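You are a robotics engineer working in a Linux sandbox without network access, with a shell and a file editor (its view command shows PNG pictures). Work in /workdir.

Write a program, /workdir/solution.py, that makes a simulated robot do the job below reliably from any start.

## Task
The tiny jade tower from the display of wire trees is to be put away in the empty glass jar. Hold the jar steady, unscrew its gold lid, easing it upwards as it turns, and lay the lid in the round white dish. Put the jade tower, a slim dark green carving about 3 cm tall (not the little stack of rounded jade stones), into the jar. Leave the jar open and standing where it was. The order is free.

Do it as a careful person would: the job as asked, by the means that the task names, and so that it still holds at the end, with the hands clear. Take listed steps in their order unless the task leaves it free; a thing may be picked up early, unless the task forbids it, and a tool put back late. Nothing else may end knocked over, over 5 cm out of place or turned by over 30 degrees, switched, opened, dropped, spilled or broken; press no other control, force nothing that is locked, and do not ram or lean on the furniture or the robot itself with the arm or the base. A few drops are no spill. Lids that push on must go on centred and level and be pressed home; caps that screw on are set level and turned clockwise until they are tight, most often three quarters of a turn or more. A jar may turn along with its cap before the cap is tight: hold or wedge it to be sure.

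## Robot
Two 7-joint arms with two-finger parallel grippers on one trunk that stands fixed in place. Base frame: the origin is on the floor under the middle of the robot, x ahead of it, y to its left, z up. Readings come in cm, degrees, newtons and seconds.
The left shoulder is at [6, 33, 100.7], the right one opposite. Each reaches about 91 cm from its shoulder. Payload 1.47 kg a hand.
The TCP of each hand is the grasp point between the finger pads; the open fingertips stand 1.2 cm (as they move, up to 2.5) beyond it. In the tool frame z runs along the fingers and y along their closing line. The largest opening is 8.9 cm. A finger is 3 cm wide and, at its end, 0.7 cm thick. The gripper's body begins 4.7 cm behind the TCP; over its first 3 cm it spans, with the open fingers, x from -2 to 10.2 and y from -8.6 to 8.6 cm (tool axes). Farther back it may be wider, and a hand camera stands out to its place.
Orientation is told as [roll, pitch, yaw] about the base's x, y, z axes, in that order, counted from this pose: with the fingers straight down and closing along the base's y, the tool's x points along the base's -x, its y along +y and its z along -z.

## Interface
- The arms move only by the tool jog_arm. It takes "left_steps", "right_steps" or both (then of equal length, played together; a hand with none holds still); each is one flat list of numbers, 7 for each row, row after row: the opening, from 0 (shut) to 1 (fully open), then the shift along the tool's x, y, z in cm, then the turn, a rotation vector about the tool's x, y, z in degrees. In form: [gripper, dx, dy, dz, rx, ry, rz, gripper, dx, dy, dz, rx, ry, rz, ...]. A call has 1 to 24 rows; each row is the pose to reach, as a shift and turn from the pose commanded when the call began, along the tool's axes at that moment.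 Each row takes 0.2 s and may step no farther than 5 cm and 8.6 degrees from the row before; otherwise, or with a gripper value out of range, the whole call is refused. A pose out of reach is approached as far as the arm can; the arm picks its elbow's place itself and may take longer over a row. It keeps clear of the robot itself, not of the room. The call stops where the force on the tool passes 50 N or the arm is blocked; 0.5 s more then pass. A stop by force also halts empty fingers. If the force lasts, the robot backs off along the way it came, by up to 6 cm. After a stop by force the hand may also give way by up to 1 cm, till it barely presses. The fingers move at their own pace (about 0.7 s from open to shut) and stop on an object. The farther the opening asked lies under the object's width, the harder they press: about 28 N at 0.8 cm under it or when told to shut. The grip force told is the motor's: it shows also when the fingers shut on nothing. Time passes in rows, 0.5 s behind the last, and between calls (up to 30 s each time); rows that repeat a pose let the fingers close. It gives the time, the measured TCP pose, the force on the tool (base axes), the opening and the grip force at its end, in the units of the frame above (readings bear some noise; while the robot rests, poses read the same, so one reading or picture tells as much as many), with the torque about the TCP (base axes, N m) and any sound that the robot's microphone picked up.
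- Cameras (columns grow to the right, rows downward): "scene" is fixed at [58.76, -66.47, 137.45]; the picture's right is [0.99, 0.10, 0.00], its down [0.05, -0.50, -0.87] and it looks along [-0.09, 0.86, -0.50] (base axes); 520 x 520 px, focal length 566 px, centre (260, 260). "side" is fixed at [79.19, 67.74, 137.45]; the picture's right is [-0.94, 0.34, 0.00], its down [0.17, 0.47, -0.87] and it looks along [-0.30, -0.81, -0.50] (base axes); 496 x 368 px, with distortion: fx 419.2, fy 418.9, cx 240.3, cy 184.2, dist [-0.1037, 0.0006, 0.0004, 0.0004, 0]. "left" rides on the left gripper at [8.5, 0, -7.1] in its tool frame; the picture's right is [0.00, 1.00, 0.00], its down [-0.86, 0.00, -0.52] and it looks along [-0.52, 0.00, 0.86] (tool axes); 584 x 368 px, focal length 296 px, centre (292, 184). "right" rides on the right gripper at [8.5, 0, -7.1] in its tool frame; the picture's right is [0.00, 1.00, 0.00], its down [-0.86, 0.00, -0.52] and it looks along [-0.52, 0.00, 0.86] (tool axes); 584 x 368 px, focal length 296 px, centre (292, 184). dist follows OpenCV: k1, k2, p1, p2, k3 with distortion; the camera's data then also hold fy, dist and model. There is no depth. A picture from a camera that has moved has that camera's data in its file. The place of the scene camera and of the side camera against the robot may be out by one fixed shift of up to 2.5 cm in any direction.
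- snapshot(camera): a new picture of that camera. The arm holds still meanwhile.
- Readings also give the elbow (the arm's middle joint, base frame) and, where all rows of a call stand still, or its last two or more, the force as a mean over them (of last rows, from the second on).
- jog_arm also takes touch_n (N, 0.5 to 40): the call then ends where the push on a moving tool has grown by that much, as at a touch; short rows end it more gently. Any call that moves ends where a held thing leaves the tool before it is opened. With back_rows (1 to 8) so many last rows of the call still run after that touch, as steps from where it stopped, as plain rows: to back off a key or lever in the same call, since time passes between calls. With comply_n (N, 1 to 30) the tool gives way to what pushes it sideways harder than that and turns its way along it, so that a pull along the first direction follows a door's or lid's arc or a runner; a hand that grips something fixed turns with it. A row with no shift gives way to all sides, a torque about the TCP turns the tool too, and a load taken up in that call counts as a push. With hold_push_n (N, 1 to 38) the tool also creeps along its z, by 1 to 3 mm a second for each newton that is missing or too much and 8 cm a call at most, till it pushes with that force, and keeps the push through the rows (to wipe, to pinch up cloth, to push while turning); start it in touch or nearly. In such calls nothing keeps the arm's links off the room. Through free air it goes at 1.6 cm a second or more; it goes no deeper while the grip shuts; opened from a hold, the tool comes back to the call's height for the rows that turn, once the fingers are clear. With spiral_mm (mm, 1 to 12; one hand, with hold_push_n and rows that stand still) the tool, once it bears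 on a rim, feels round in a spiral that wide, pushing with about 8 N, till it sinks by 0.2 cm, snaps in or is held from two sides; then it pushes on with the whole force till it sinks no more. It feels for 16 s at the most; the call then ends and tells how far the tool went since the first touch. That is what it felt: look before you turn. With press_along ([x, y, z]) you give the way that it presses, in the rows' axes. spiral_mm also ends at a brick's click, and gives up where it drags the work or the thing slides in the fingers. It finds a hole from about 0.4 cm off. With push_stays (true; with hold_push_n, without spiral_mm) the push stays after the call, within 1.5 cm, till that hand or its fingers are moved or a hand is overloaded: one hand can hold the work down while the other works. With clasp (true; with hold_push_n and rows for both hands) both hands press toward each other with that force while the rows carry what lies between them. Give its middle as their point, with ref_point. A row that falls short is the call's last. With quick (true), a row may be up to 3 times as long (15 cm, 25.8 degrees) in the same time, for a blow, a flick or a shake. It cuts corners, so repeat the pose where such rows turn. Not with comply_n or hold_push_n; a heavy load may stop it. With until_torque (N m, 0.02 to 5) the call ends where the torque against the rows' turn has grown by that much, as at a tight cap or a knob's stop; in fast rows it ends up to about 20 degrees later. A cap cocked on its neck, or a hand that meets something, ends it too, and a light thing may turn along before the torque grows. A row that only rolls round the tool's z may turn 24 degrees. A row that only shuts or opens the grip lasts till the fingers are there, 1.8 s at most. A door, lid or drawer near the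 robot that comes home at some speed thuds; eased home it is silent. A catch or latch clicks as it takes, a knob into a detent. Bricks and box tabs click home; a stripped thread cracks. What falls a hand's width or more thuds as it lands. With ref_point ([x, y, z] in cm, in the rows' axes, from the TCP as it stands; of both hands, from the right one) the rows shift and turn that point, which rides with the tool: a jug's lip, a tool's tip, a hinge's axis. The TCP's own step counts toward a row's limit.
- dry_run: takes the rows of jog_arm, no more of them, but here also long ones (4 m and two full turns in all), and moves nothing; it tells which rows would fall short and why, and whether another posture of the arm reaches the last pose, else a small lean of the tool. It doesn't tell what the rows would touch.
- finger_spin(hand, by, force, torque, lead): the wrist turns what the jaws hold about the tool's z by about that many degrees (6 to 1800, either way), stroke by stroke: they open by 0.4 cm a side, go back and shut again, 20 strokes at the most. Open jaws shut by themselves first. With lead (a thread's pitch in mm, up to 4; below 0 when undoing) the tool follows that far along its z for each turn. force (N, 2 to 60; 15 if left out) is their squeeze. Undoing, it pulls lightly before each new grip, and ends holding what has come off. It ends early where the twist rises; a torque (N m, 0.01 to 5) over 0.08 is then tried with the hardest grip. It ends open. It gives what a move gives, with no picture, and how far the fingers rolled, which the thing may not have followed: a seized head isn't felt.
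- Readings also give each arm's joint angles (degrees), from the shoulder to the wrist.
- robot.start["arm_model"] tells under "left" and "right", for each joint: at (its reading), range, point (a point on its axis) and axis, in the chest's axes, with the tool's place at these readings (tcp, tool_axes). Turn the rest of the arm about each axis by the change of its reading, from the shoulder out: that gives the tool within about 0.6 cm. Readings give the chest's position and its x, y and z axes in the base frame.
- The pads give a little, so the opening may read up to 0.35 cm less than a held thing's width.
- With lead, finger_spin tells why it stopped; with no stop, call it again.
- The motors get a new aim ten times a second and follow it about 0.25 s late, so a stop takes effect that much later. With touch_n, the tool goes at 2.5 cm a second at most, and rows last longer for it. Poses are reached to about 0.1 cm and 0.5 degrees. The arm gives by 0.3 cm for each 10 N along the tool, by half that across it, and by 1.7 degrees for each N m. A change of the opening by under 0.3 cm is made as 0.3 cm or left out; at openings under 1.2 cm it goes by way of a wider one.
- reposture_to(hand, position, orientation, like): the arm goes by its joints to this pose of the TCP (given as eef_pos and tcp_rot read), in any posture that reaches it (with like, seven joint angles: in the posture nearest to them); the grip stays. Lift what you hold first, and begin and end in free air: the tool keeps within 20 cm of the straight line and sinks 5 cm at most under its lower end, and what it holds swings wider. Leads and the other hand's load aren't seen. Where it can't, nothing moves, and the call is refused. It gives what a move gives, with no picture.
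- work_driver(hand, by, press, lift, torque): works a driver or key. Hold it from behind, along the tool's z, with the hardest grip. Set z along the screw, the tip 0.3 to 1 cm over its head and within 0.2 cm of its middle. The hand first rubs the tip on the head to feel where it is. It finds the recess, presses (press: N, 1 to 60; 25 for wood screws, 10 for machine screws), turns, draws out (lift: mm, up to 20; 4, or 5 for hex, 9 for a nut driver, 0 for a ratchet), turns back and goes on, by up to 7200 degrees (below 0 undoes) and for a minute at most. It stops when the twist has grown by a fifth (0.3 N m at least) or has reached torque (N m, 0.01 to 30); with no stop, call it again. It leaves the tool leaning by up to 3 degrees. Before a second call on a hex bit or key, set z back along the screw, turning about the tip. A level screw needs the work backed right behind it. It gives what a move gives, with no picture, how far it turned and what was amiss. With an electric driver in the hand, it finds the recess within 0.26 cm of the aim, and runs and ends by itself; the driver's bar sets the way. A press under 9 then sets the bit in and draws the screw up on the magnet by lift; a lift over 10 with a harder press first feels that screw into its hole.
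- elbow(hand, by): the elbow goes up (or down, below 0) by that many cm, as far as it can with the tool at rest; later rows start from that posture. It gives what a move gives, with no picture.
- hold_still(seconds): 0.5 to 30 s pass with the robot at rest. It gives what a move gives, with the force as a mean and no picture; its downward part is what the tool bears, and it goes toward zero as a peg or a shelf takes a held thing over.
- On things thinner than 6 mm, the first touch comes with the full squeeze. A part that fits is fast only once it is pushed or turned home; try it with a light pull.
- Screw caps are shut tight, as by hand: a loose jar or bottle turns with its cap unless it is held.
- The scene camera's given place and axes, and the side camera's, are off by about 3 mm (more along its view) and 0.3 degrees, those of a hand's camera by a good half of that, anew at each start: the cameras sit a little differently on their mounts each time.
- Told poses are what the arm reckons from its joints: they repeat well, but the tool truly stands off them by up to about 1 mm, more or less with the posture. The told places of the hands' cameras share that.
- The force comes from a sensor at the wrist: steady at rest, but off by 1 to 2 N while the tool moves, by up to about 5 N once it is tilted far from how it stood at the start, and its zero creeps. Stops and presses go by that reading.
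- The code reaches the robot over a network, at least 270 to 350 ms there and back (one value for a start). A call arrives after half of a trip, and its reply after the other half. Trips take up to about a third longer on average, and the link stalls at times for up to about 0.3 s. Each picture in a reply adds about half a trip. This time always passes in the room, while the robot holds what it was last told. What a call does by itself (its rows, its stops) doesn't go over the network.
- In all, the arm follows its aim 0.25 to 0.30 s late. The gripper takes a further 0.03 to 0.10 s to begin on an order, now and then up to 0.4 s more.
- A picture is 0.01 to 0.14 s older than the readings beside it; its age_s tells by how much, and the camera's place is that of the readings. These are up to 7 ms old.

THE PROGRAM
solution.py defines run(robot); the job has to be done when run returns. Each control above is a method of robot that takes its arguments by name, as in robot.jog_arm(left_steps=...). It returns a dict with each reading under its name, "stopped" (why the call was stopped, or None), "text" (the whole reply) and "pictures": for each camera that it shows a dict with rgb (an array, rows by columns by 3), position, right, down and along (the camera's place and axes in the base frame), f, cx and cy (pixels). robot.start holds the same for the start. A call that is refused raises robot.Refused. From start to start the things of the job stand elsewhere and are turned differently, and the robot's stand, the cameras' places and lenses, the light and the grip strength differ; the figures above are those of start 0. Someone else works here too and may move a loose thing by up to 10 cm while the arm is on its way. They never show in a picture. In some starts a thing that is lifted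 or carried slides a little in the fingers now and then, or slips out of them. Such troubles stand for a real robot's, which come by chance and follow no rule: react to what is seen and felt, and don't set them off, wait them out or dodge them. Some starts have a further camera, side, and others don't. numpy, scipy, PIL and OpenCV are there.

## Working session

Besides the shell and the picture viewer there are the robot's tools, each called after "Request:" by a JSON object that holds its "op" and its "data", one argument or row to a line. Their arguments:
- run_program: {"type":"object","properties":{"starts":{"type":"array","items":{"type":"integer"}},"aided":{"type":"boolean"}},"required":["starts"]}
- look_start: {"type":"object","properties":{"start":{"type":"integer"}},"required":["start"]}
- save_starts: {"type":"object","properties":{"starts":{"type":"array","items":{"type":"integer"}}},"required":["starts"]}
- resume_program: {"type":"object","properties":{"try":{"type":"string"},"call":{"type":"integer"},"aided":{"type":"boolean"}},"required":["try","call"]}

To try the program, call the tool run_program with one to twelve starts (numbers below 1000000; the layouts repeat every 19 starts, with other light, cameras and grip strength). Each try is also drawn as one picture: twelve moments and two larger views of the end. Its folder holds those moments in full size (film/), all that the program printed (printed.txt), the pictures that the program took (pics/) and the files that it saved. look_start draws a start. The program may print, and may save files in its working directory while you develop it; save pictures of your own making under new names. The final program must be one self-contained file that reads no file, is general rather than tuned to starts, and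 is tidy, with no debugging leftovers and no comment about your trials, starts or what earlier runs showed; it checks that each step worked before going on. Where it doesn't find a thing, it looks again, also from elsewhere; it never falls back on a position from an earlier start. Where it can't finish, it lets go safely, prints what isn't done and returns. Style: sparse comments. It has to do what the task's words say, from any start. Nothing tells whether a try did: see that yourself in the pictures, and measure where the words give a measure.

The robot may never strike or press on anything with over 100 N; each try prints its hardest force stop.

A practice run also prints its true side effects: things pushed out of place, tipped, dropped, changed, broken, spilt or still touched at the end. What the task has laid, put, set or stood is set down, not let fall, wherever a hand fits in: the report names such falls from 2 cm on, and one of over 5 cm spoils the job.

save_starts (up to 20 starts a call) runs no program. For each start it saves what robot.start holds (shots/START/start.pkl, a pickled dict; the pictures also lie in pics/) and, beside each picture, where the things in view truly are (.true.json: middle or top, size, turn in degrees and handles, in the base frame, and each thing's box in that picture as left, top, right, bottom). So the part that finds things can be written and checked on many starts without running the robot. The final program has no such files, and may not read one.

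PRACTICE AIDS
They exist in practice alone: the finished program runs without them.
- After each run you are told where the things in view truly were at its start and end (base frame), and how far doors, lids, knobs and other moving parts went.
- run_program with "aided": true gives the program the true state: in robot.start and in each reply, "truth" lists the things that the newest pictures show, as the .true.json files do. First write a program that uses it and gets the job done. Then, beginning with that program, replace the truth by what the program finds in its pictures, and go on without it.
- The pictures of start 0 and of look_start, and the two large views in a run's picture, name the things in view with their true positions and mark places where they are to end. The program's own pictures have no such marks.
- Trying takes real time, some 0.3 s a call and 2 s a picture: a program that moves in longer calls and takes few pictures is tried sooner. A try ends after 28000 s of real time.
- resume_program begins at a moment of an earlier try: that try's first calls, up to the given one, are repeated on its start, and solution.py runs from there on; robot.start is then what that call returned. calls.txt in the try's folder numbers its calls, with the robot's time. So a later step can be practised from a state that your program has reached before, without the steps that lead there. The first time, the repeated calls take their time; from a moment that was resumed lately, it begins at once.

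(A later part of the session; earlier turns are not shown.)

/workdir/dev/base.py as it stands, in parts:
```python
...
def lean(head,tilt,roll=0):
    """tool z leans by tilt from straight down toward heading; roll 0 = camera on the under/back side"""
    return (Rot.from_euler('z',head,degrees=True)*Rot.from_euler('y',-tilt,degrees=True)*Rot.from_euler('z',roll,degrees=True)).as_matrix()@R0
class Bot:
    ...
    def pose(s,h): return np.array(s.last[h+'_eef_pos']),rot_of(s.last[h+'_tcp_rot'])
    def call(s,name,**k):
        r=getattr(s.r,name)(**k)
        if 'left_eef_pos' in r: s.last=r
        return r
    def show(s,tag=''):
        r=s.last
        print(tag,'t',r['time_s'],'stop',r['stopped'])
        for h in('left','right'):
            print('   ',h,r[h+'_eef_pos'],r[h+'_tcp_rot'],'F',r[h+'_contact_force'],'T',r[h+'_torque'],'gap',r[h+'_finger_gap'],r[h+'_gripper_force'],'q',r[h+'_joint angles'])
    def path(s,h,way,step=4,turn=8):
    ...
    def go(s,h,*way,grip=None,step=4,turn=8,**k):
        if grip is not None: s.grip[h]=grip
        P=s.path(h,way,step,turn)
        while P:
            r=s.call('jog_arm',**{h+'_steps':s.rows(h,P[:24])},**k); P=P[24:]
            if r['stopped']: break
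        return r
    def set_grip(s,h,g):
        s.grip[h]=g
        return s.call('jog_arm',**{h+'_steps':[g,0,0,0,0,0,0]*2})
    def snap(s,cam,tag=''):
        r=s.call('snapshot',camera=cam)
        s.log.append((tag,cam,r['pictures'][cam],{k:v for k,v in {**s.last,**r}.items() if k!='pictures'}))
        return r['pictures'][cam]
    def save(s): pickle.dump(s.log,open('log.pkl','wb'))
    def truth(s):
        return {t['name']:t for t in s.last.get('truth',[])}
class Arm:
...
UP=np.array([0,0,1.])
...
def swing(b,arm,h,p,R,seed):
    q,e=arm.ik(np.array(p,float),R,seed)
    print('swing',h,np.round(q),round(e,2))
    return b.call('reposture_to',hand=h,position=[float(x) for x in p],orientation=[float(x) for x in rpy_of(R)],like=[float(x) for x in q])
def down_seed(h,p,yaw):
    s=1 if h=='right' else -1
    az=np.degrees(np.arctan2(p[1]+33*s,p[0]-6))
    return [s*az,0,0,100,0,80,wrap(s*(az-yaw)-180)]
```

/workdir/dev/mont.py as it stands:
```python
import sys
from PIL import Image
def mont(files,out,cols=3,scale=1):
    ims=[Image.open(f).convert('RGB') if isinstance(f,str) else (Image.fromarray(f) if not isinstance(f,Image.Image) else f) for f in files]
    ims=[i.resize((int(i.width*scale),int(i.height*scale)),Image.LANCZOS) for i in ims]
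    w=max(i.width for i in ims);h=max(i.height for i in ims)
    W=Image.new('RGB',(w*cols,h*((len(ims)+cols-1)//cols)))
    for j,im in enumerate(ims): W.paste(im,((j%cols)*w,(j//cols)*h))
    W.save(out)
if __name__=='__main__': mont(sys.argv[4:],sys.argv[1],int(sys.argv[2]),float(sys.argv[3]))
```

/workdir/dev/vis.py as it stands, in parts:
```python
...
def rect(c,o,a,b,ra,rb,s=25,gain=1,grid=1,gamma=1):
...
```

Request:
{"op": "resume_program", "data": {
  "try": "006_start1",
  "call": 89,
  "aided": true
}}

```text
start 1: the program ran to its end; ended at 170 s after 33 calls; force stops 0; side effects: none; picture: runs/007_start1/film.png
truly, at the start (base frame, cm): empty bead jar middle [46.9, 26.9, 82.6], turned -99.0 degrees; bead dish middle [56.5, 45.0, 80.6], turned -114.0 degrees; jade carving middle [77.0, -5.8, 85.4], turned -90.0 degrees; lid of the empty bead jar middle [46.9, 26.9, 86.9], turned -99.0 degrees; trailing bead plant middle [75.3, 55.3, 83.7], turned -90.0 degrees
truly, at the end (base frame, cm): empty bead jar middle [46.8, 26.9, 82.6], turned -98.0 degrees; bead dish middle [56.4, 45.0, 80.6], turned -114.0 degrees; jade carving middle [77.2, -5.8, 85.4], turned -90.0 degrees; lid of the empty bead jar middle [56.4, 44.9, 79.4], turned -178.0 degrees; small bead plant middle [74.2, 26.4, 81.5], turned -90.0 degrees; garnet chip tree middle [76.2, 15.9, 82.1], turned -90.0 degrees; little copper tree middle [76.1, 34.6, 82.0], turned -90.0 degrees; flat copper tree middle [75.8, 43.9, 82.1], turned -90.0 degrees; black chip tree middle [82.6, 21.3, 83.8], turned -90.0 degrees; amber chip tree middle [79.4, 8.1, 86.2], turned -90.0 degrees; bronze bead tree middle [84.8, 31.3, 82.0], turned -90.0 degrees; bead lavender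 pot middle [75.7, 2.3, 83.3], turned -90.0 degrees; trailing bead plant middle [75.3, 55.3, 83.7], turned -90.0 degrees; lime bead wisteria middle [86.2, 40.6, 85.0], turned -90.0 degrees; crooked copper tree middle [86.2, 13.8, 84.5], turned -90.0 degrees
3] [0.2, -0.1, -100.0] F [-0.4, 0.0, 0.3] T [0.0, -0.07, -0.02] gap 5.29 0.0 q [-15.5, -13.6, -5.3, 112.6, -1.0, 80.8, 59.5]
    right [46.41, 26.57, 88.25] [-0.1, -40.1, 40.3] F [0.0, -0.2, 0.9] T [-0.01, -0.01, 0.03] gap 0.0 19.9 q [63.9, 35.5, -10.4, 98.2, -32.4, 9.6, -132.4]
[{'name': 'empty bead jar', 'centre': [46.9, 27.0, 82.7], 'size': [6.2, 6.2, 9.3], 'yaw': -98.0, 'tilt': 1, 'foot_top_z': [78.0, 87.4]}, {'name': 'bead dish', 'centre': [56.4, 45.0, 80.6], 'size': [11.0, 10.7, 5.1], 'yaw': -114.0, 'tilt': 0, 'foot_top_z': [78.0, 83.1]}, {'name': 'jade carving', 'centre': [77.2, -5.8, 85.4], 'size': [1.4, 1.4, 3.2], 'yaw': -90.0, 'tilt': 0, 'foot_top_z': [83.8, 87.0]}, {'name': 'lid of the empty bead jar', 'centre': [56.4, 44.9, 79.4], 'size': [5.3, 5.2, 1.5], 'yaw': -178.0, 'tilt': 0, 'foot_top_z': [78.7, 80.2]}, {'name': 'small bead plant', 'centre': [74.2, 26.4, 81.5], 'size': [10.1, 7.7, 7.0], 'yaw': -90.0, 'tilt': 0, 'foot_top_z': [78.0, 85.0]}]
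time_s: 164.2
left_eef_pos: [44.09, 48.0, 108.03]
left_tcp_rot: [0.2, -0.1, -100.0]
left_contact_force: [-0.2, 0.3, 0.3]
left_mean force: [-0.41, 0.12, 0.37]
left_torque: [-0.05, -0.03, -0.02]
left_finger_gap: 5.29
left_gripper_force: 0.0
left_joint angles: [-15.5, -13.6, -5.3, 112.6, -1.0, 80.8, 59.5]
left_elbow: [4.08, 33.0, 130.41]
right_eef_pos: [46.4, 26.56, 88.56]
right_tcp_rot: [-0.1, -40.1, 39.8]
right_contact_force: [0.1, -0.1, -0.2]
right_mean force: [-0.08, -0.09, -0.23]
right_torque: [0.0, -0.02, 0.02]
right_finger_gap: 0.41
right_gripper_force: 0.2
right_joint angles: [64.1, 35.2, -10.5, 98.1, -32.4, 10.3, -132.0]
right_elbow: [16.1, -14.4, 121.71]
right joints allow a turn about the tool's z of: [360.0, -60.0]
chest position: [-0.01, -0.01, 100.7]
chest axes: [[1.0, 0.0, 0.0], [0.0, 1.0, 0.0], [0.0, 0.0, 1.0]]
[{'name': 'empty bead jar', 'centre': [46.8, 26.9, 82.6], 'size': [6.2, 6.2, 9.3], 'yaw': -98.0, 'tilt': 0, 'foot_top_z': [78.0, 87.3]}, {'name': 'bead dish', 'centre': [56.4, 45.0, 80.6], 'size': [11.0, 10.7, 5.1], 'yaw': -114.0, 'tilt': 0, 'foot_top_z': [78.0, 83.1]}, {'name': 'jade carving', 'centre': [77.2, -5.8, 85.4], 'size': [1.4, 1.4, 3.2], 'yaw': -90.0, 'tilt': 0, 'foot_top_z': [83.8, 87.0]}, {'name': 'lid of the empty bead jar', 'centre': [56.4, 44.9, 79.4], 'size': [5.3, 5.2, 1.5], 'yaw': -178.0, 'tilt': 0, 'foot_top_z': [78.7, 80.2]}, {'name': 'small bead plant', 'centre': [74.2, 26.4, 81.5], 'size': [10.1, 7.7, 7.0], 'yaw': -90.0, 'tilt': 0, 'foot_top_z': [78.0, 85.0]}]
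```

```bash
cd /workdir; cat > dev/shortr.py <<'E'
import sys,re
L=open(sys.argv[1]).read().split('\n')
for i,l in enumerate(L):
    if ' stop ' in l and L[i+1].startswith('    left'):
        print(re.sub('stopped in row.*tool got','TOUCH',l), '|', L[i+2][10:])
    elif l.startswith('[{'):
        for t in eval(l):
            if 'jade' in t['name'] or t['name'].startswith('empty'): print('      ',t['name'],t['centre'],t['tilt'])
E
python3 dev/shortr.py runs/007_start1/printed.txt;  python3 dev/mont.py /tmp/a.png 3 1 $(ls runs/007_start1/pics/*right.png | tail -12 | head -6)
```

```text
pre t 134.9 stop None | [58.0, -10.0, 106.02] [-0.1, -24.8, 5.2] F [0.0, 0.2, -0.5] T [-0.04, -0.03, -0.01] gap 8.88 0.1 q [41.4, 0.2, -14.8, 109.7, -12.1, 47.5, -152.2]
pre2 t 137.3 stop None | [70.17, -6.45, 96.32] [-0.2, -39.9, 4.9] F [-0.1, 0.2, -0.7] T [-0.02, -0.06, 0.0] gap 3.51 0.0 q [39.3, 24.3, -17.9, 103.0, -20.6, 17.0, -141.7]
at t 141.7 stop TOUCH | [75.1, -6.01, 90.33] [-0.1, -40.0, 5.4] F [-0.1, 0.1, -0.1] T [-0.02, -0.03, 0.0] gap 3.51 0.1 q [33.2, 37.6, -13.9, 92.5, -18.4, 13.3, -143.8]
shut t 144.8 stop None | [75.1, -6.01, 90.35] [-0.1, -40.1, 5.4] F [0.0, 0.0, -0.2] T [-0.01, -0.03, 0.01] gap 0.0 20.1 q [33.2, 37.6, -13.9, 92.5, -18.4, 13.3, -143.8]
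       empty bead jar [46.8, 26.9, 82.6] 0
       jade carving [77.1, -5.8, 85.4] 0
up t 148.6 stop None | [68.47, -5.79, 93.56] [-0.1, -40.1, 4.9] F [-0.1, 0.1, 0.0] T [-0.02, -0.02, 0.0] gap 0.0 20.2 q [42.1, 24.7, -20.1, 107.3, -25.7, 12.9, -135.1]
       empty bead jar [46.8, 26.9, 82.6] 0
       jade carving [77.2, -5.8, 85.4] 0
over t 153.3 stop None | [46.48, 26.6, 96.28] [-0.1, -40.2, 39.8] F [0.1, -0.1, -0.3] T [0.0, -0.04, 0.02] gap 0.0 20.7 q [61.3, 28.1, -5.6, 95.9, -27.0, 19.4, -139.8]
       empty bead jar [46.8, 26.9, 82.6] 0
       jade carving [77.2, -5.8, 85.4] 0
in t 160.4 stop TOUCH | [46.41, 26.57, 88.25] [-0.1, -40.1, 40.3] F [0.0, -0.2, 0.9] T [-0.01, -0.01, 0.03] gap 0.0 19.9 q [63.9, 35.5, -10.4, 98.2, -32.4, 9.6, -132.4]
       empty bead jar [46.9, 27.0, 82.7] 1
       jade carving [77.2, -5.8, 85.4] 0
       empty bead jar [46.8, 26.9, 82.6] 0
       jade carving [77.2, -5.8, 85.4] 0
```

View /tmp/a.png

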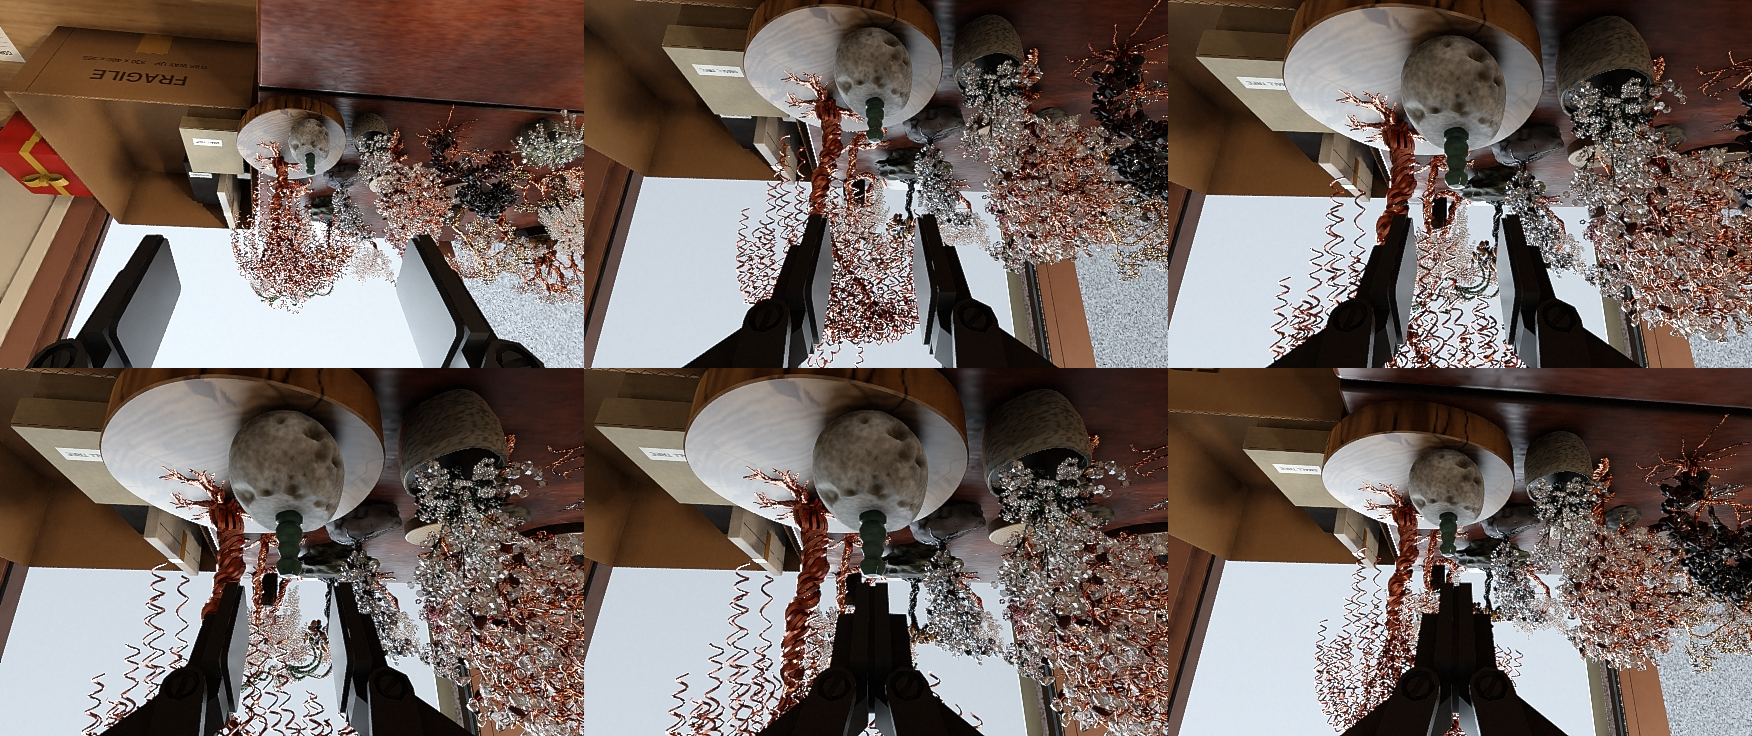

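```bash
cd /workdir; python3 - <<'E'
import sys; sys.path.insert(0,'dev')
from vis import *
L=pickle.load(open('runs/007_start1/log.pkl','rb'))
for i,l in enumerate(L[:9]):
    print(i,l[1],[(t['name'][:8],t['centre'],t['yaw'],t['tilt']) for t in l[3]['truth'] if any(k in t['name'] for k in('jade','willow','pebble','lavender'))])
X,Y,Z=np.eye(3);o=[]
for i in (4,5): o.append(rect(L[i][2],np.array([77,-5.8,85]),X,-Z,(-15,15),(-20,8),s=20))
s=pickle.load(open('shots/0/start.pkl','rb'))
o.append(rect(s['pictures']['scene'],np.array([77,-5.8,85]),X,-Z,(-15,15),(-20,8),s=20))
s=pickle.load(open('shots/3/start.pkl','rb'))
o.append(rect(s['pictures']['scene'],np.array([82,-5.8,85]),X,-Z,(-15,15),(-20,8),s=20))
o.append(rect(L[3][2],np.array([77,-5.8,85]),Y,-Z,(-10,10),(-10,8),s=30,gamma=.7))
o.append(rect(L[3][2],np.array([77,-5.8,85]),Y,-Z,(-2.5,2.5),(-3,2),s=110,grid=.5,gamma=.6))
mont(o,'/tmp/c.png',3)
E
```

```text
0 right [('jade car', [77.0, -5.8, 85.4], -90.0, 0), ('white pi', [76.8, -5.9, 82.2], -90.0, 0), ('coiled w', [79.7, -7.9, 90.3], -90.0, 0), ('bead lav', [75.7, 2.3, 83.3], -90.0, 0)]
1 right [('jade car', [77.0, -5.8, 85.4], -90.0, 0), ('white pi', [76.8, -5.9, 82.2], -90.0, 0), ('coiled w', [79.7, -7.9, 90.3], -90.0, 0), ('bead lav', [75.7, 2.3, 83.3], -90.0, 0)]
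2 right [('jade car', [77.0, -5.8, 85.4], -90.0, 0), ('white pi', [76.8, -5.9, 82.2], -90.0, 0), ('coiled w', [79.7, -7.9, 90.3], -90.0, 0), ('bead lav', [75.7, 2.3, 83.3], -90.0, 0), ('jade cai', [100.5, 4.1, 82.9], -90.0, 0)]
3 right [('jade car', [77.1, -5.8, 85.4], -90.0, 0), ('white pi', [76.9, -5.9, 82.2], -90.0, 0), ('coiled w', [79.8, -7.9, 90.3], -90.0, 0), ('bead lav', [75.7, 2.3, 83.3], -90.0, 0), ('jade cai', [100.5, 4.1, 82.9], -90.0, 0)]
4 scene [('jade car', [77.1, -5.8, 85.4], -90.0, 0), ('white pi', [76.9, -5.9, 82.2], -90.0, 0), ('coiled w', [79.8, -7.9, 90.3], -90.0, 0), ('bead lav', [75.7, 2.3, 83.3], -90.0, 0), ('jade cai', [100.5, 4.1, 82.9], -90.0, 0)]
5 side [('jade car', [77.1, -5.8, 85.4], -90.0, 0), ('white pi', [76.9, -5.9, 82.2], -90.0, 0), ('coiled w', [79.8, -7.9, 90.3], -90.0, 0), ('bead lav', [75.7, 2.3, 83.3], -90.0, 0), ('jade cai', [100.5, 4.1, 82.9], -90.0, 0)]
6 right [('jade car', [77.1, -5.8, 85.4], -90.0, 0), ('white pi', [76.9, -5.9, 82.2], -90.0, 0), ('coiled w', [79.8, -7.9, 90.3], -90.0, 0), ('bead lav', [75.7, 2.3, 83.3], -90.0, 0), ('jade cai', [100.5, 4.1, 82.9], -90.0, 0)]
7 right [('jade car', [77.2, -5.8, 85.4], -90.0, 0), ('white pi', [76.9, -5.9, 82.2], -90.0, 0), ('coiled w', [79.9, -7.9, 90.3], -90.0, 0), ('bead lav', [75.7, 2.3, 83.3], -90.0, 0)]
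8 right [('jade car', [77.2, -5.8, 85.4], -90.0, 0), ('bead lav', [75.7, 2.3, 83.3], -90.0, 0)]
```

View /tmp/c.png

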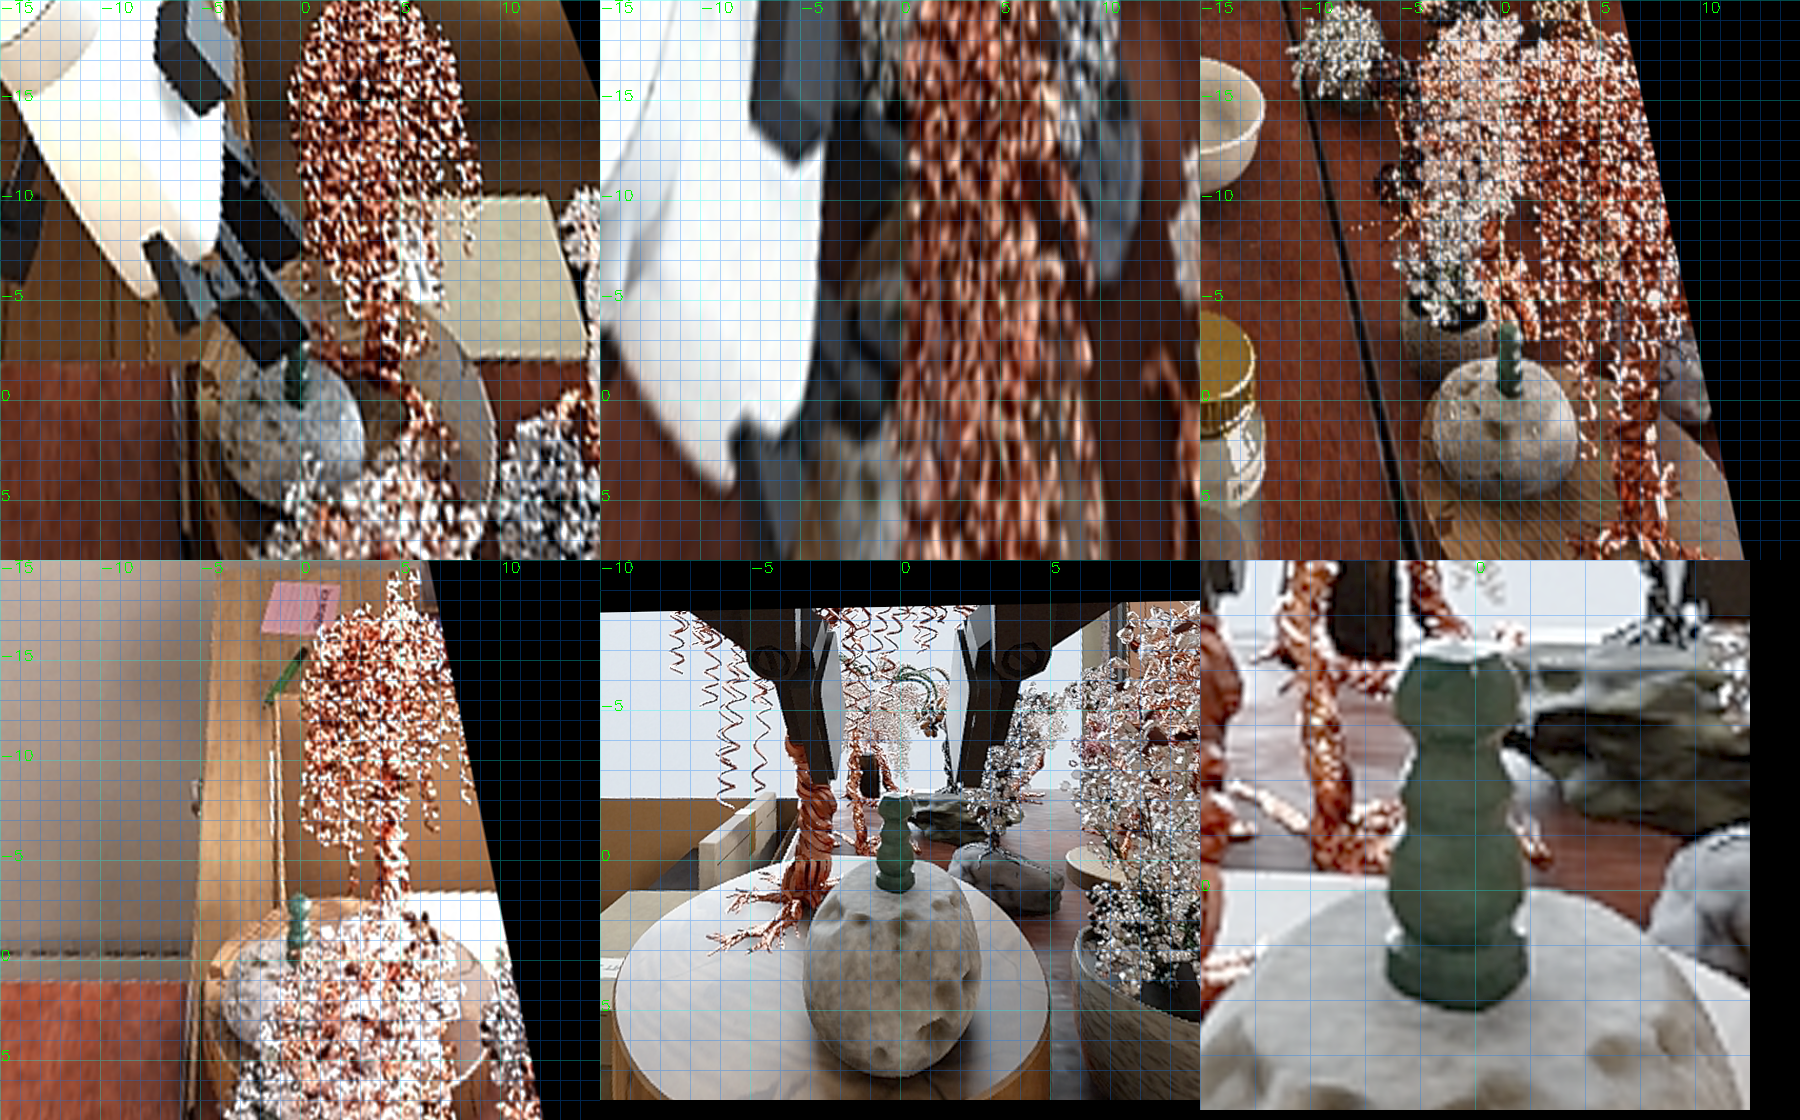

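```bash
cd /workdir; head -100 runs/007_start1/calls.txt | tail -12; cat > dev/e5.py <<'E'
def run(robot):
    b=Bot(robot); b.grip={'left':.6,'right':1}; A=Arm(robot.start,'right')
    j=np.array([46.8,26.9,0]); t=np.array([77,-5.8,85.5]); X=np.array([1.,0,0])
    R=lean(0,40); tip=np.array([.2,0,2.45]); g=t-R@tip
    b.go('right',(g-8*X+3*UP,R),grip=.34); b.show('pre2'); b.snap('right')
    b.go('right',(g-4*X,R)); b.snap('right')
    b.go('right',(g,R),step=.5,touch_n=2); b.show('at'); b.snap('right')
    b.set_grip('right',0); b.show('shut'); b.snap('right'); print(b.log[-1][3]['truth'][:5])
    b.go('right',(g+.7*UP,R),(g+1.5*UP-4*X,R),(g+5*UP-8*X,R),step=1); b.show('up'); b.snap('right'); print(b.log[-1][3]['truth'][:5])
    S=lean(40,40); off=S@tip
    b.go('right',(j+93*UP-off,S),step=2.5); b.show('over'); b.snap('right'); b.snap('scene'); print(b.log[-1][3]['truth'][:5])
    b.go('right',(j+90.5*UP-off,S)); b.snap('right')
    b.go('right',(j+84*UP-off,S),step=.3,touch_n=1.5); b.show('in'); b.snap('right'); b.snap('scene'); print(b.log[-1][3]['truth'][:5])
    p,_=b.pose('right'); b.go('right',(p+.3*UP,S)); 
    r=b.set_grip('right',(b.last['right_finger_gap']+.5)/8.89); print(r['text']); b.snap('right')
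    b.go('right',(p+8*UP,S)); b.snap('right')
    b.go('right',(j+97*UP,lean(40,15))); b.snap('right'); b.snap('scene');print(b.log[-1][3]['truth'][:5])
    b.go('right',(g-8*X+6*UP,R),grip=.34)
    print('g',g)
    for dz in (0,1,2,3.5):
        b.go('right',(g-4*X+dz*UP,R))
        b.go('right',(g+3*X+dz*UP,R),step=.3,touch_n=1.5); b.show('probe %g'%dz); b.snap('right'); print([t for t in b.log[-1][3]['truth'] if 'willow' in t['name']][0]['centre'])
        b.go('right',(g-4*X+dz*UP,R))
    b.save()
E
cat dev/base.py dev/e5.py > solution.py
```

```text
89 124.7 s jog_arm
90 127.4 s jog_arm
91 128.8 s jog_arm
92 131.2 s jog_arm
93 134.9 s reposture_to
94 135.3 s snapshot
95 137.3 s jog_arm
96 137.7 s snapshot
97 139.2 s jog_arm
98 139.6 s snapshot
99 141.7 s jog_arm
100 142.0 s snapshot
```

Request:
{"op": "resume_program", "data": {
  "try": "007_start1",
  "call": 93,
  "aided": true
}}

```text
start 1: the program ran to its end; ended at 202 s after 43 calls; force stops 0; side effects: none; picture: runs/008_start1/film.png
truly, at the start (base frame, cm): empty bead jar middle [46.9, 26.9, 82.6], turned -99.0 degrees; bead dish middle [56.5, 45.0, 80.6], turned -114.0 degrees; jade carving middle [77.0, -5.8, 85.4], turned -90.0 degrees; lid of the empty bead jar middle [46.9, 26.9, 86.9], turned -99.0 degrees; trailing bead plant middle [75.3, 55.3, 83.7], turned -90.0 degrees
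truly, at the end (base frame, cm): empty bead jar middle [46.8, 26.9, 82.6], turned -98.0 degrees; bead dish middle [56.4, 45.0, 80.6], turned -114.0 degrees; jade carving middle [46.6, 27.1, 80.0], turned -53.0 degrees; white pitted pebble middle [77.0, -5.9, 82.2], turned -90.0 degrees; coiled wire willow middle [80.0, -7.9, 90.3], turned -90.0 degrees; bead lavender pot middle [75.7, 2.3, 83.3], turned -90.0 degrees; amber chip tree middle [79.4, 8.1, 86.2], turned -90.0 degrees; blue crystal tree middle [87.8, 2.1, 84.6], turned -90.0 degrees; purple bead wisteria middle [93.9, -7.6, 85.0], turned -90.0 degrees; garnet chip tree middle [76.2, 15.9, 82.1], turned -90.0 degrees; brown chip sapling middle [89.3, 9.9, 81.4], turned -90.0 degrees; crooked copper tree middle [86.2, 13.8, 84.5], turned -90.0 degrees; cream packing box lid middle [89.4, -21.1, 73.0], turned -90.0 degrees; black chip tree middle [82.6, 21.3, 83.8], turned -90.0 degrees; lid of the empty bead jar middle [56.4, 44.9, 79.4], turned -178.0 degrees; yellow chip tree middle [99.4, 1.8, 84.1], turned -90.0 degrees
carving', 'centre': [46.6, 27.1, 80.0], 'size': [1.4, 1.4, 3.2], 'yaw': -53.0, 'tilt': 0, 'foot_top_z': [78.4, 81.6]}, {'name': 'lid of the empty bead jar', 'centre': [56.4, 44.9, 79.4], 'size': [5.3, 5.2, 1.5], 'yaw': -178.0, 'tilt': 0, 'foot_top_z': [78.7, 80.2]}, {'name': 'small bead plant', 'centre': [74.2, 26.4, 81.5], 'size': [10.1, 7.7, 7.0], 'yaw': -90.0, 'tilt': 0, 'foot_top_z': [78.0, 85.0]}]
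g [75.57837924 -5.8        87.50536641]
probe 0 t 177.8 stop stopped in row 20 (right hand): the force on the tool changed by as much as was asked; the commanded pose now lies on the row's line, as far along as the tool got
    left [44.06, 47.98, 107.99] [0.2, -0.1, -100.0] F [-0.6, 0.3, 0.1] T [-0.05, -0.09, -0.01] gap 5.29 0.0 q [-15.5, -13.7, -5.3, 112.7, -1.0, 80.8, 59.5]
    right [77.0, -5.77, 87.57] [-0.1, -40.0, 0.3] F [0.1, 0.2, -0.1] T [-0.03, 0.0, 0.0] gap 3.03 0.1 q [30.1, 43.9, -10.8, 84.8, -29.1, 16.9, -130.1]
[79.8, -7.9, 90.3]
probe 1 t 186.3 stop stopped in row 18 (right hand): the force on the tool changed by as much as was asked; the commanded pose now lies on the row's line, as far along as the tool got
    left [44.07, 47.98, 107.99] [0.2, -0.1, -100.0] F [-0.1, 0.1, 0.4] T [-0.01, -0.02, -0.01] gap 5.29 0.0 q [-15.5, -13.7, -5.3, 112.7, -1.0, 80.8, 59.5]
    right [76.45, -5.87, 88.54] [0.2, -40.2, 0.1] F [-0.4, 0.4, -0.4] T [-0.04, -0.01, -0.03] gap 3.03 0.1 q [29.7, 41.8, -10.1, 86.5, -30.5, 17.0, -129.3]
[79.8, -7.9, 90.3]
probe 2 t 193.6 stop stopped in row 16 (right hand): the force on the tool changed by as much as was asked; the commanded pose now lies on the row's line, as far along as the tool got
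    left [44.07, 47.98, 108.0] [0.2, -0.1, -100.0] F [-0.4, -0.3, 0.2] T [0.04, -0.06, -0.01] gap 5.29 0.0 q [-15.5, -13.7, -5.3, 112.7, -1.0, 80.8, 59.5]
    right [75.61, -5.83, 89.58] [-0.2, -40.1, -0.1] F [0.1, 0.3, -0.4] T [-0.04, 0.01, -0.02] gap 3.03 0.0 q [30.4, 39.5, -10.2, 88.4, -31.8, 18.1, -127.8]
[79.8, -7.9, 90.3]
probe 3.5 t 200.7 stop stopped in row 15 (right hand): the force on the tool changed by as much as was asked; the commanded pose now lies on the row's line, as far along as the tool got
    left [44.07, 47.98, 107.99] [0.2, -0.1, -100.0] F [-0.5, -0.1, 0.4] T [0.01, -0.08, -0.01] gap 5.29 0.0 q [-15.5, -13.7, -5.3, 112.7, -1.0, 80.8, 59.5]
    right [75.5, -5.71, 91.04] [0.0, -40.3, 0.0] F [-0.1, 0.3, -0.2] T [-0.05, -0.04, -0.01] gap 3.03 0.0 q [29.4, 37.9, -8.6, 88.5, -32.0, 19.3, -128.6]
[80.0, -7.9, 90.3]
```

```bash
cd /workdir; python3 dev/shortr.py runs/008_start1/printed.txt | head -16; grep -i -E "sound|heard|thud" runs/008_start1/printed.txt; python3 dev/mont.py /tmp/a.png 3 1 $(ls runs/008_start1/pics/*right.png | tail -15 | head -12)
```

```text
pre2 t 137.0 stop None | [67.58, -5.77, 90.6] [0.0, -40.1, -0.2] F [-0.2, 0.2, -0.3] T [-0.02, -0.06, 0.0] gap 3.0 0.0 q [45.8, 27.3, -23.7, 108.1, -34.4, 12.7, -120.4]
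at t 142.0 stop None | [75.58, -5.68, 87.56] [0.0, -40.0, 0.2] F [-0.1, 0.4, -0.3] T [-0.05, -0.05, -0.02] gap 3.0 0.0 q [34.1, 41.9, -15.0, 89.1, -26.1, 14.7, -130.9]
shut t 143.9 stop None | [75.58, -5.71, 87.57] [-0.1, -40.1, 0.3] F [-0.2, 0.2, -0.1] T [-0.04, -0.04, -0.01] gap 1.26 28.3 q [34.1, 41.9, -15.1, 89.2, -26.1, 14.6, -130.8]
       empty bead jar [46.8, 26.9, 82.6] 0
       jade carving [77.0, -5.7, 85.4] 0
up t 147.8 stop None | [67.63, -5.87, 92.5] [0.2, -39.7, 0.1] F [0.1, 0.1, -0.1] T [-0.03, 0.0, 0.01] gap 1.26 27.9 q [43.2, 24.8, -20.5, 107.6, -33.3, 15.3, -123.3]
       empty bead jar [46.8, 26.9, 82.6] 0
       jade carving [69.0, -5.8, 90.3] 0
over t 152.5 stop None | [45.71, 26.05, 95.0] [0.1, -40.2, 39.7] F [0.0, -0.1, -0.2] T [0.0, -0.03, 0.02] gap 1.26 27.4 q [59.2, 27.5, -3.3, 98.6, -32.3, 17.7, -135.1]
       empty bead jar [46.8, 26.9, 82.6] 0
       jade carving [46.8, 27.0, 92.8] 0
in t 159.0 stop TOUCH | [45.81, 25.93, 88.96] [0.0, -39.8, 40.2] F [0.4, 0.0, 0.8] T [-0.03, 0.0, 0.03] gap 1.26 28.3 q [61.0, 33.2, -6.9, 99.8, -37.2, 11.0, -129.3]
       empty bead jar [46.6, 26.8, 82.7] 2
       jade carving [46.9, 26.9, 86.8] 0
       empty bead jar [46.8, 26.9, 82.6] 0
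       jade carving [46.6, 27.1, 80.0] 0
```

View /tmp/a.png

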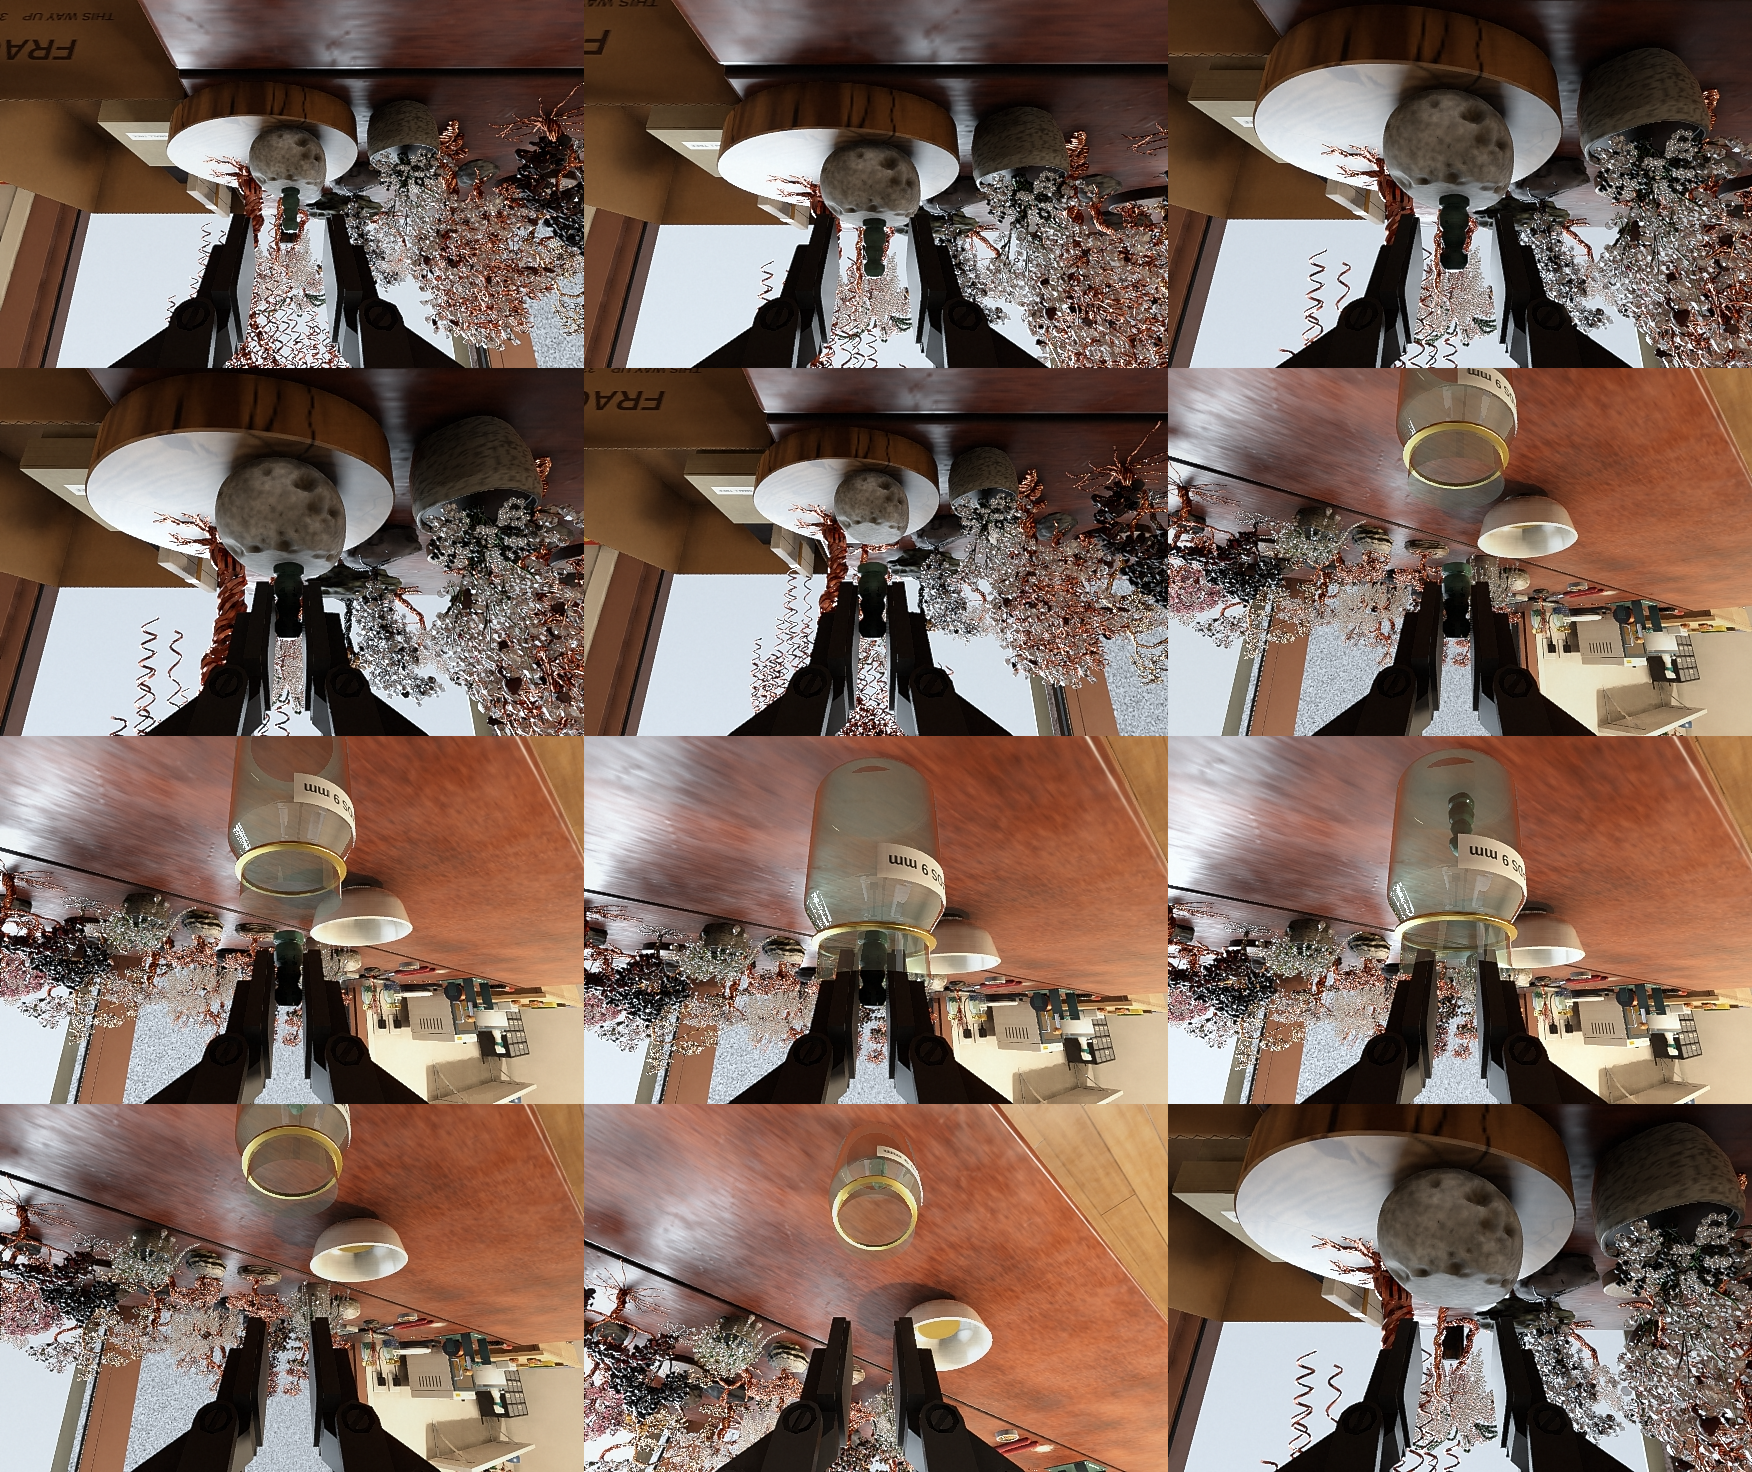

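```bash
cd /workdir; cat > dev/e6.py <<'E'
def flat(h): return np.array([np.cos(np.radians(h)),np.sin(np.radians(h)),0])
def azr(p): return np.degrees(np.arctan2(p[1]+33,p[0]-6))
JAR,LID,DISH,TOW='empty bead jar','lid of the empty bead jar','bead dish','jade carving'
def run(robot):
    b=Bot(robot)
    try: job(robot,b)
    finally: b.save()
def job(robot,b):
    A=Arm(robot.start,'right'); B=Arm(robot.start,'left'); K=b.truth()
    for c,p in robot.start['pictures'].items(): b.log.append(('start',c,p,{k:v for k,v in robot.start.items() if k!='pictures'}))
    def look(cam,tag):
        b.snap(cam,tag)
        for t in b.log[-1][3]['truth']:
            n=t['name']
            if n in K and np.linalg.norm(np.subtract(t['centre'],K[n]['centre']))>1 and not (n==LID and b.grip['left']<.5) and not(n==TOW and b.grip['right']<.1): print('MOVED',tag,n,K[n]['centre'],'->',t['centre'],t['tilt'])
            K[n]=t
    def xy(n): return np.array(K[n]['centre'])*[1,1,0]
    def go(h,*w,**k):
        r=b.go(h,*w,**k); p,R=b.pose(h); e=np.linalg.norm(p-w[-1][0]); a=np.degrees(Rot.from_matrix(R.T@w[-1][1]).magnitude())
        if (e>.4 or a>1.5 or r['stopped']): print('SHORT',h,np.round(w[-1][0],1),round(e,2),round(a,1),(r['stopped'] or '')[:90],r[h+'_joint angles'])
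        return r
    park=np.array([48,56,106.])
    swing(b,B,'left',park,lean(265,0),down_seed('left',park,265)); look('left','park')
    swing(b,A,'right',[48,-2,103],lean(61,80,180),[36,10,-5,130,125,55,-150]); look('right','ready')
    for k in range(4):
        j=xy(JAR); head=azr(j)+27; f=flat(head); R=lean(head,80,180); g=j+83.2*UP-.7*f
        ok=True
        for back,up in ((10,13),(4.5,5),(0,0)):
            go('right',(g-back*f+up*UP,R),**({'touch_n':4,'step':1} if up<6 else {})); look('right','hold%d'%up)
            if np.linalg.norm(xy(JAR)-j)>.5:
                p,S=b.pose('right'); go('right',(np.r_[p[:2],97],S)); ok=False; break
        if ok: break
    b.set_grip('right',.5); print('held',b.last['right_finger_gap'],b.last['right_gripper_force'],b.last['right_joint angles']); look('right','held')
    j=xy(JAR); S=lean(head+180-35,0)
    go('left',(j+102*UP+8*f,S),(j+95*UP,S),grip=.8); look('left','lid')
    go('left',(j+88.7*UP,S),step=.8,touch_n=4)
    for k in range(10):
        b.set_grip('left',.4)
        r=b.call('jog_arm',left_steps=sum(([.4,0,0,-.02*i,0,0,-10*i] for i in range(1,8)),[]))
        print('turn',r['left_finger_gap'],r['left_contact_force'],r['left_torque'],r['stopped'],r['left_joint angles'])
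        z=b.pose('left')[0][2]
        r=b.call('jog_arm',left_steps=sum(([.4,0,0,-.15*i,0,0,0] for i in range(1,9)),[]),touch_n=4)
        print('pull',round(b.pose('left')[0][2]-z,2),r['left_contact_force'],(r['stopped'] or '')[:40])
        if not r['stopped']: break
        p,_=b.pose('left'); b.go('left',(np.r_[p[:2],z],_))
        b.set_grip('left',.72)
        go('left',(j+z*UP,S),turn=8)
    p,S=b.pose('left'); go('left',(p+1.5*UP,S)); look('left','lifted'); look('right','open jar'); print('lid gap',b.last['left_finger_gap'])
    for k in range(4):
        d=xy(DISH); ok=True
        for z in (91.5,86.5):
            go('left',(d+z*UP,S),step=2.5); look('left','dish%d'%z); print('lid gap',b.last['left_finger_gap'],K[LID]['centre'],K[LID]['tilt'])
            if np.linalg.norm(xy(DISH)-d)>.5: ok=False;break
        if ok: break
    r=b.go('left',(d+80.5*UP,S),step=.3,touch_n=2.5); print('set',r['left_eef_pos'],r['left_finger_gap'],r['left_contact_force'])
    p,_=b.pose('left'); b.go('left',(p+.15*UP,S))
    b.set_grip('left',.66); go('left',(d+86*UP,S),(d+97*UP,S)); look('left','lid in dish')
    go('left',(park,lean(265,0)),grip=1)
    b.set_grip('right',1); go('right',(g-4.5*f+5*UP,R),(g-10*f+13*UP,R)); look('right','left jar')
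    go('right',(np.array([48,-2,103.]),lean(61,80,180)))
    swing(b,A,'right',[52,-12,104],lean(0,15),[30,5,-5,105,-8,60,-155]); 
    go('right',(np.array([62,-14,101.]),lean(5,15)),grip=1); look('right','tower0')
    go('right',(np.array([62,2,101.]),lean(-5,15))); look('right','tower1')
    tip=np.array([.2,0,2.45]); X=flat(0)
    for k in range(4):
        t=np.array(K[TOW]['centre']); T=lean(0,33); g=t+.1*UP-T@tip; ok=True
        go('right',(t+[-9,5,11],lean(-15,20))); look('right','tower2')
        go('right',(t+[-9,-5,11],lean(10,20))); look('right','tower3')
        for back,up in ((7,4),(3.5,.5),(0,0)):
            if np.linalg.norm(K[TOW]['centre']-t)>.5: ok=False;break
            go('right',(g-back*X+up*UP,T),grip=.34,**({'touch_n':2,'step':.5} if up<2 else {})); look('right','tower near%d'%back)
        if ok: break
    b.set_grip('right',0); print('tower gap',b.last['right_finger_gap'],b.last['right_joint angles'])
    go('right',(g+.6*UP,T),(g+1.2*UP-3*X,T),(g+6*UP-7*X,T),step=1); look('right','tower up'); print('tower gap',b.last['right_finger_gap'],K[TOW]['centre'],K[TOW]['tilt'])
    for k in range(4):
        j=xy(JAR); T=lean(azr(j)-15,33 if np.hypot(j[0]-6,j[1]+33)>62 else 25); ok=True
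        for z in (93,90.2):
            go('right',(j+z*UP-T@tip,T),step=2.5); look('right','mouth%d'%z); print('tower gap',b.last['right_finger_gap'],K[TOW]['centre'],K[TOW]['tilt'],b.last['right_joint angles'])
            if np.linalg.norm(xy(JAR)-j)>.5: ok=False;break
        if ok: break
    go('right',(j+87.6*UP-T@tip,T),step=.3,touch_n=1.5); look('right','before')
    b.set_grip('right',(b.last['right_finger_gap']+.45)/8.89); look('right','after')
    go('right',(j+94*UP-T@tip,T)); h=azr(j)-15
    go('right',(j+94*UP+5*flat(h),lean(h,0)) if np.hypot(j[0]-6,j[1]+33)<64 and j[0]<60 else (j+97*UP-T@tip,lean(h,20)),grip=1); look('right','inside'); look('scene','end')
E
cat dev/base.py dev/e6.py > solution.py
```

```text
(no output)
```

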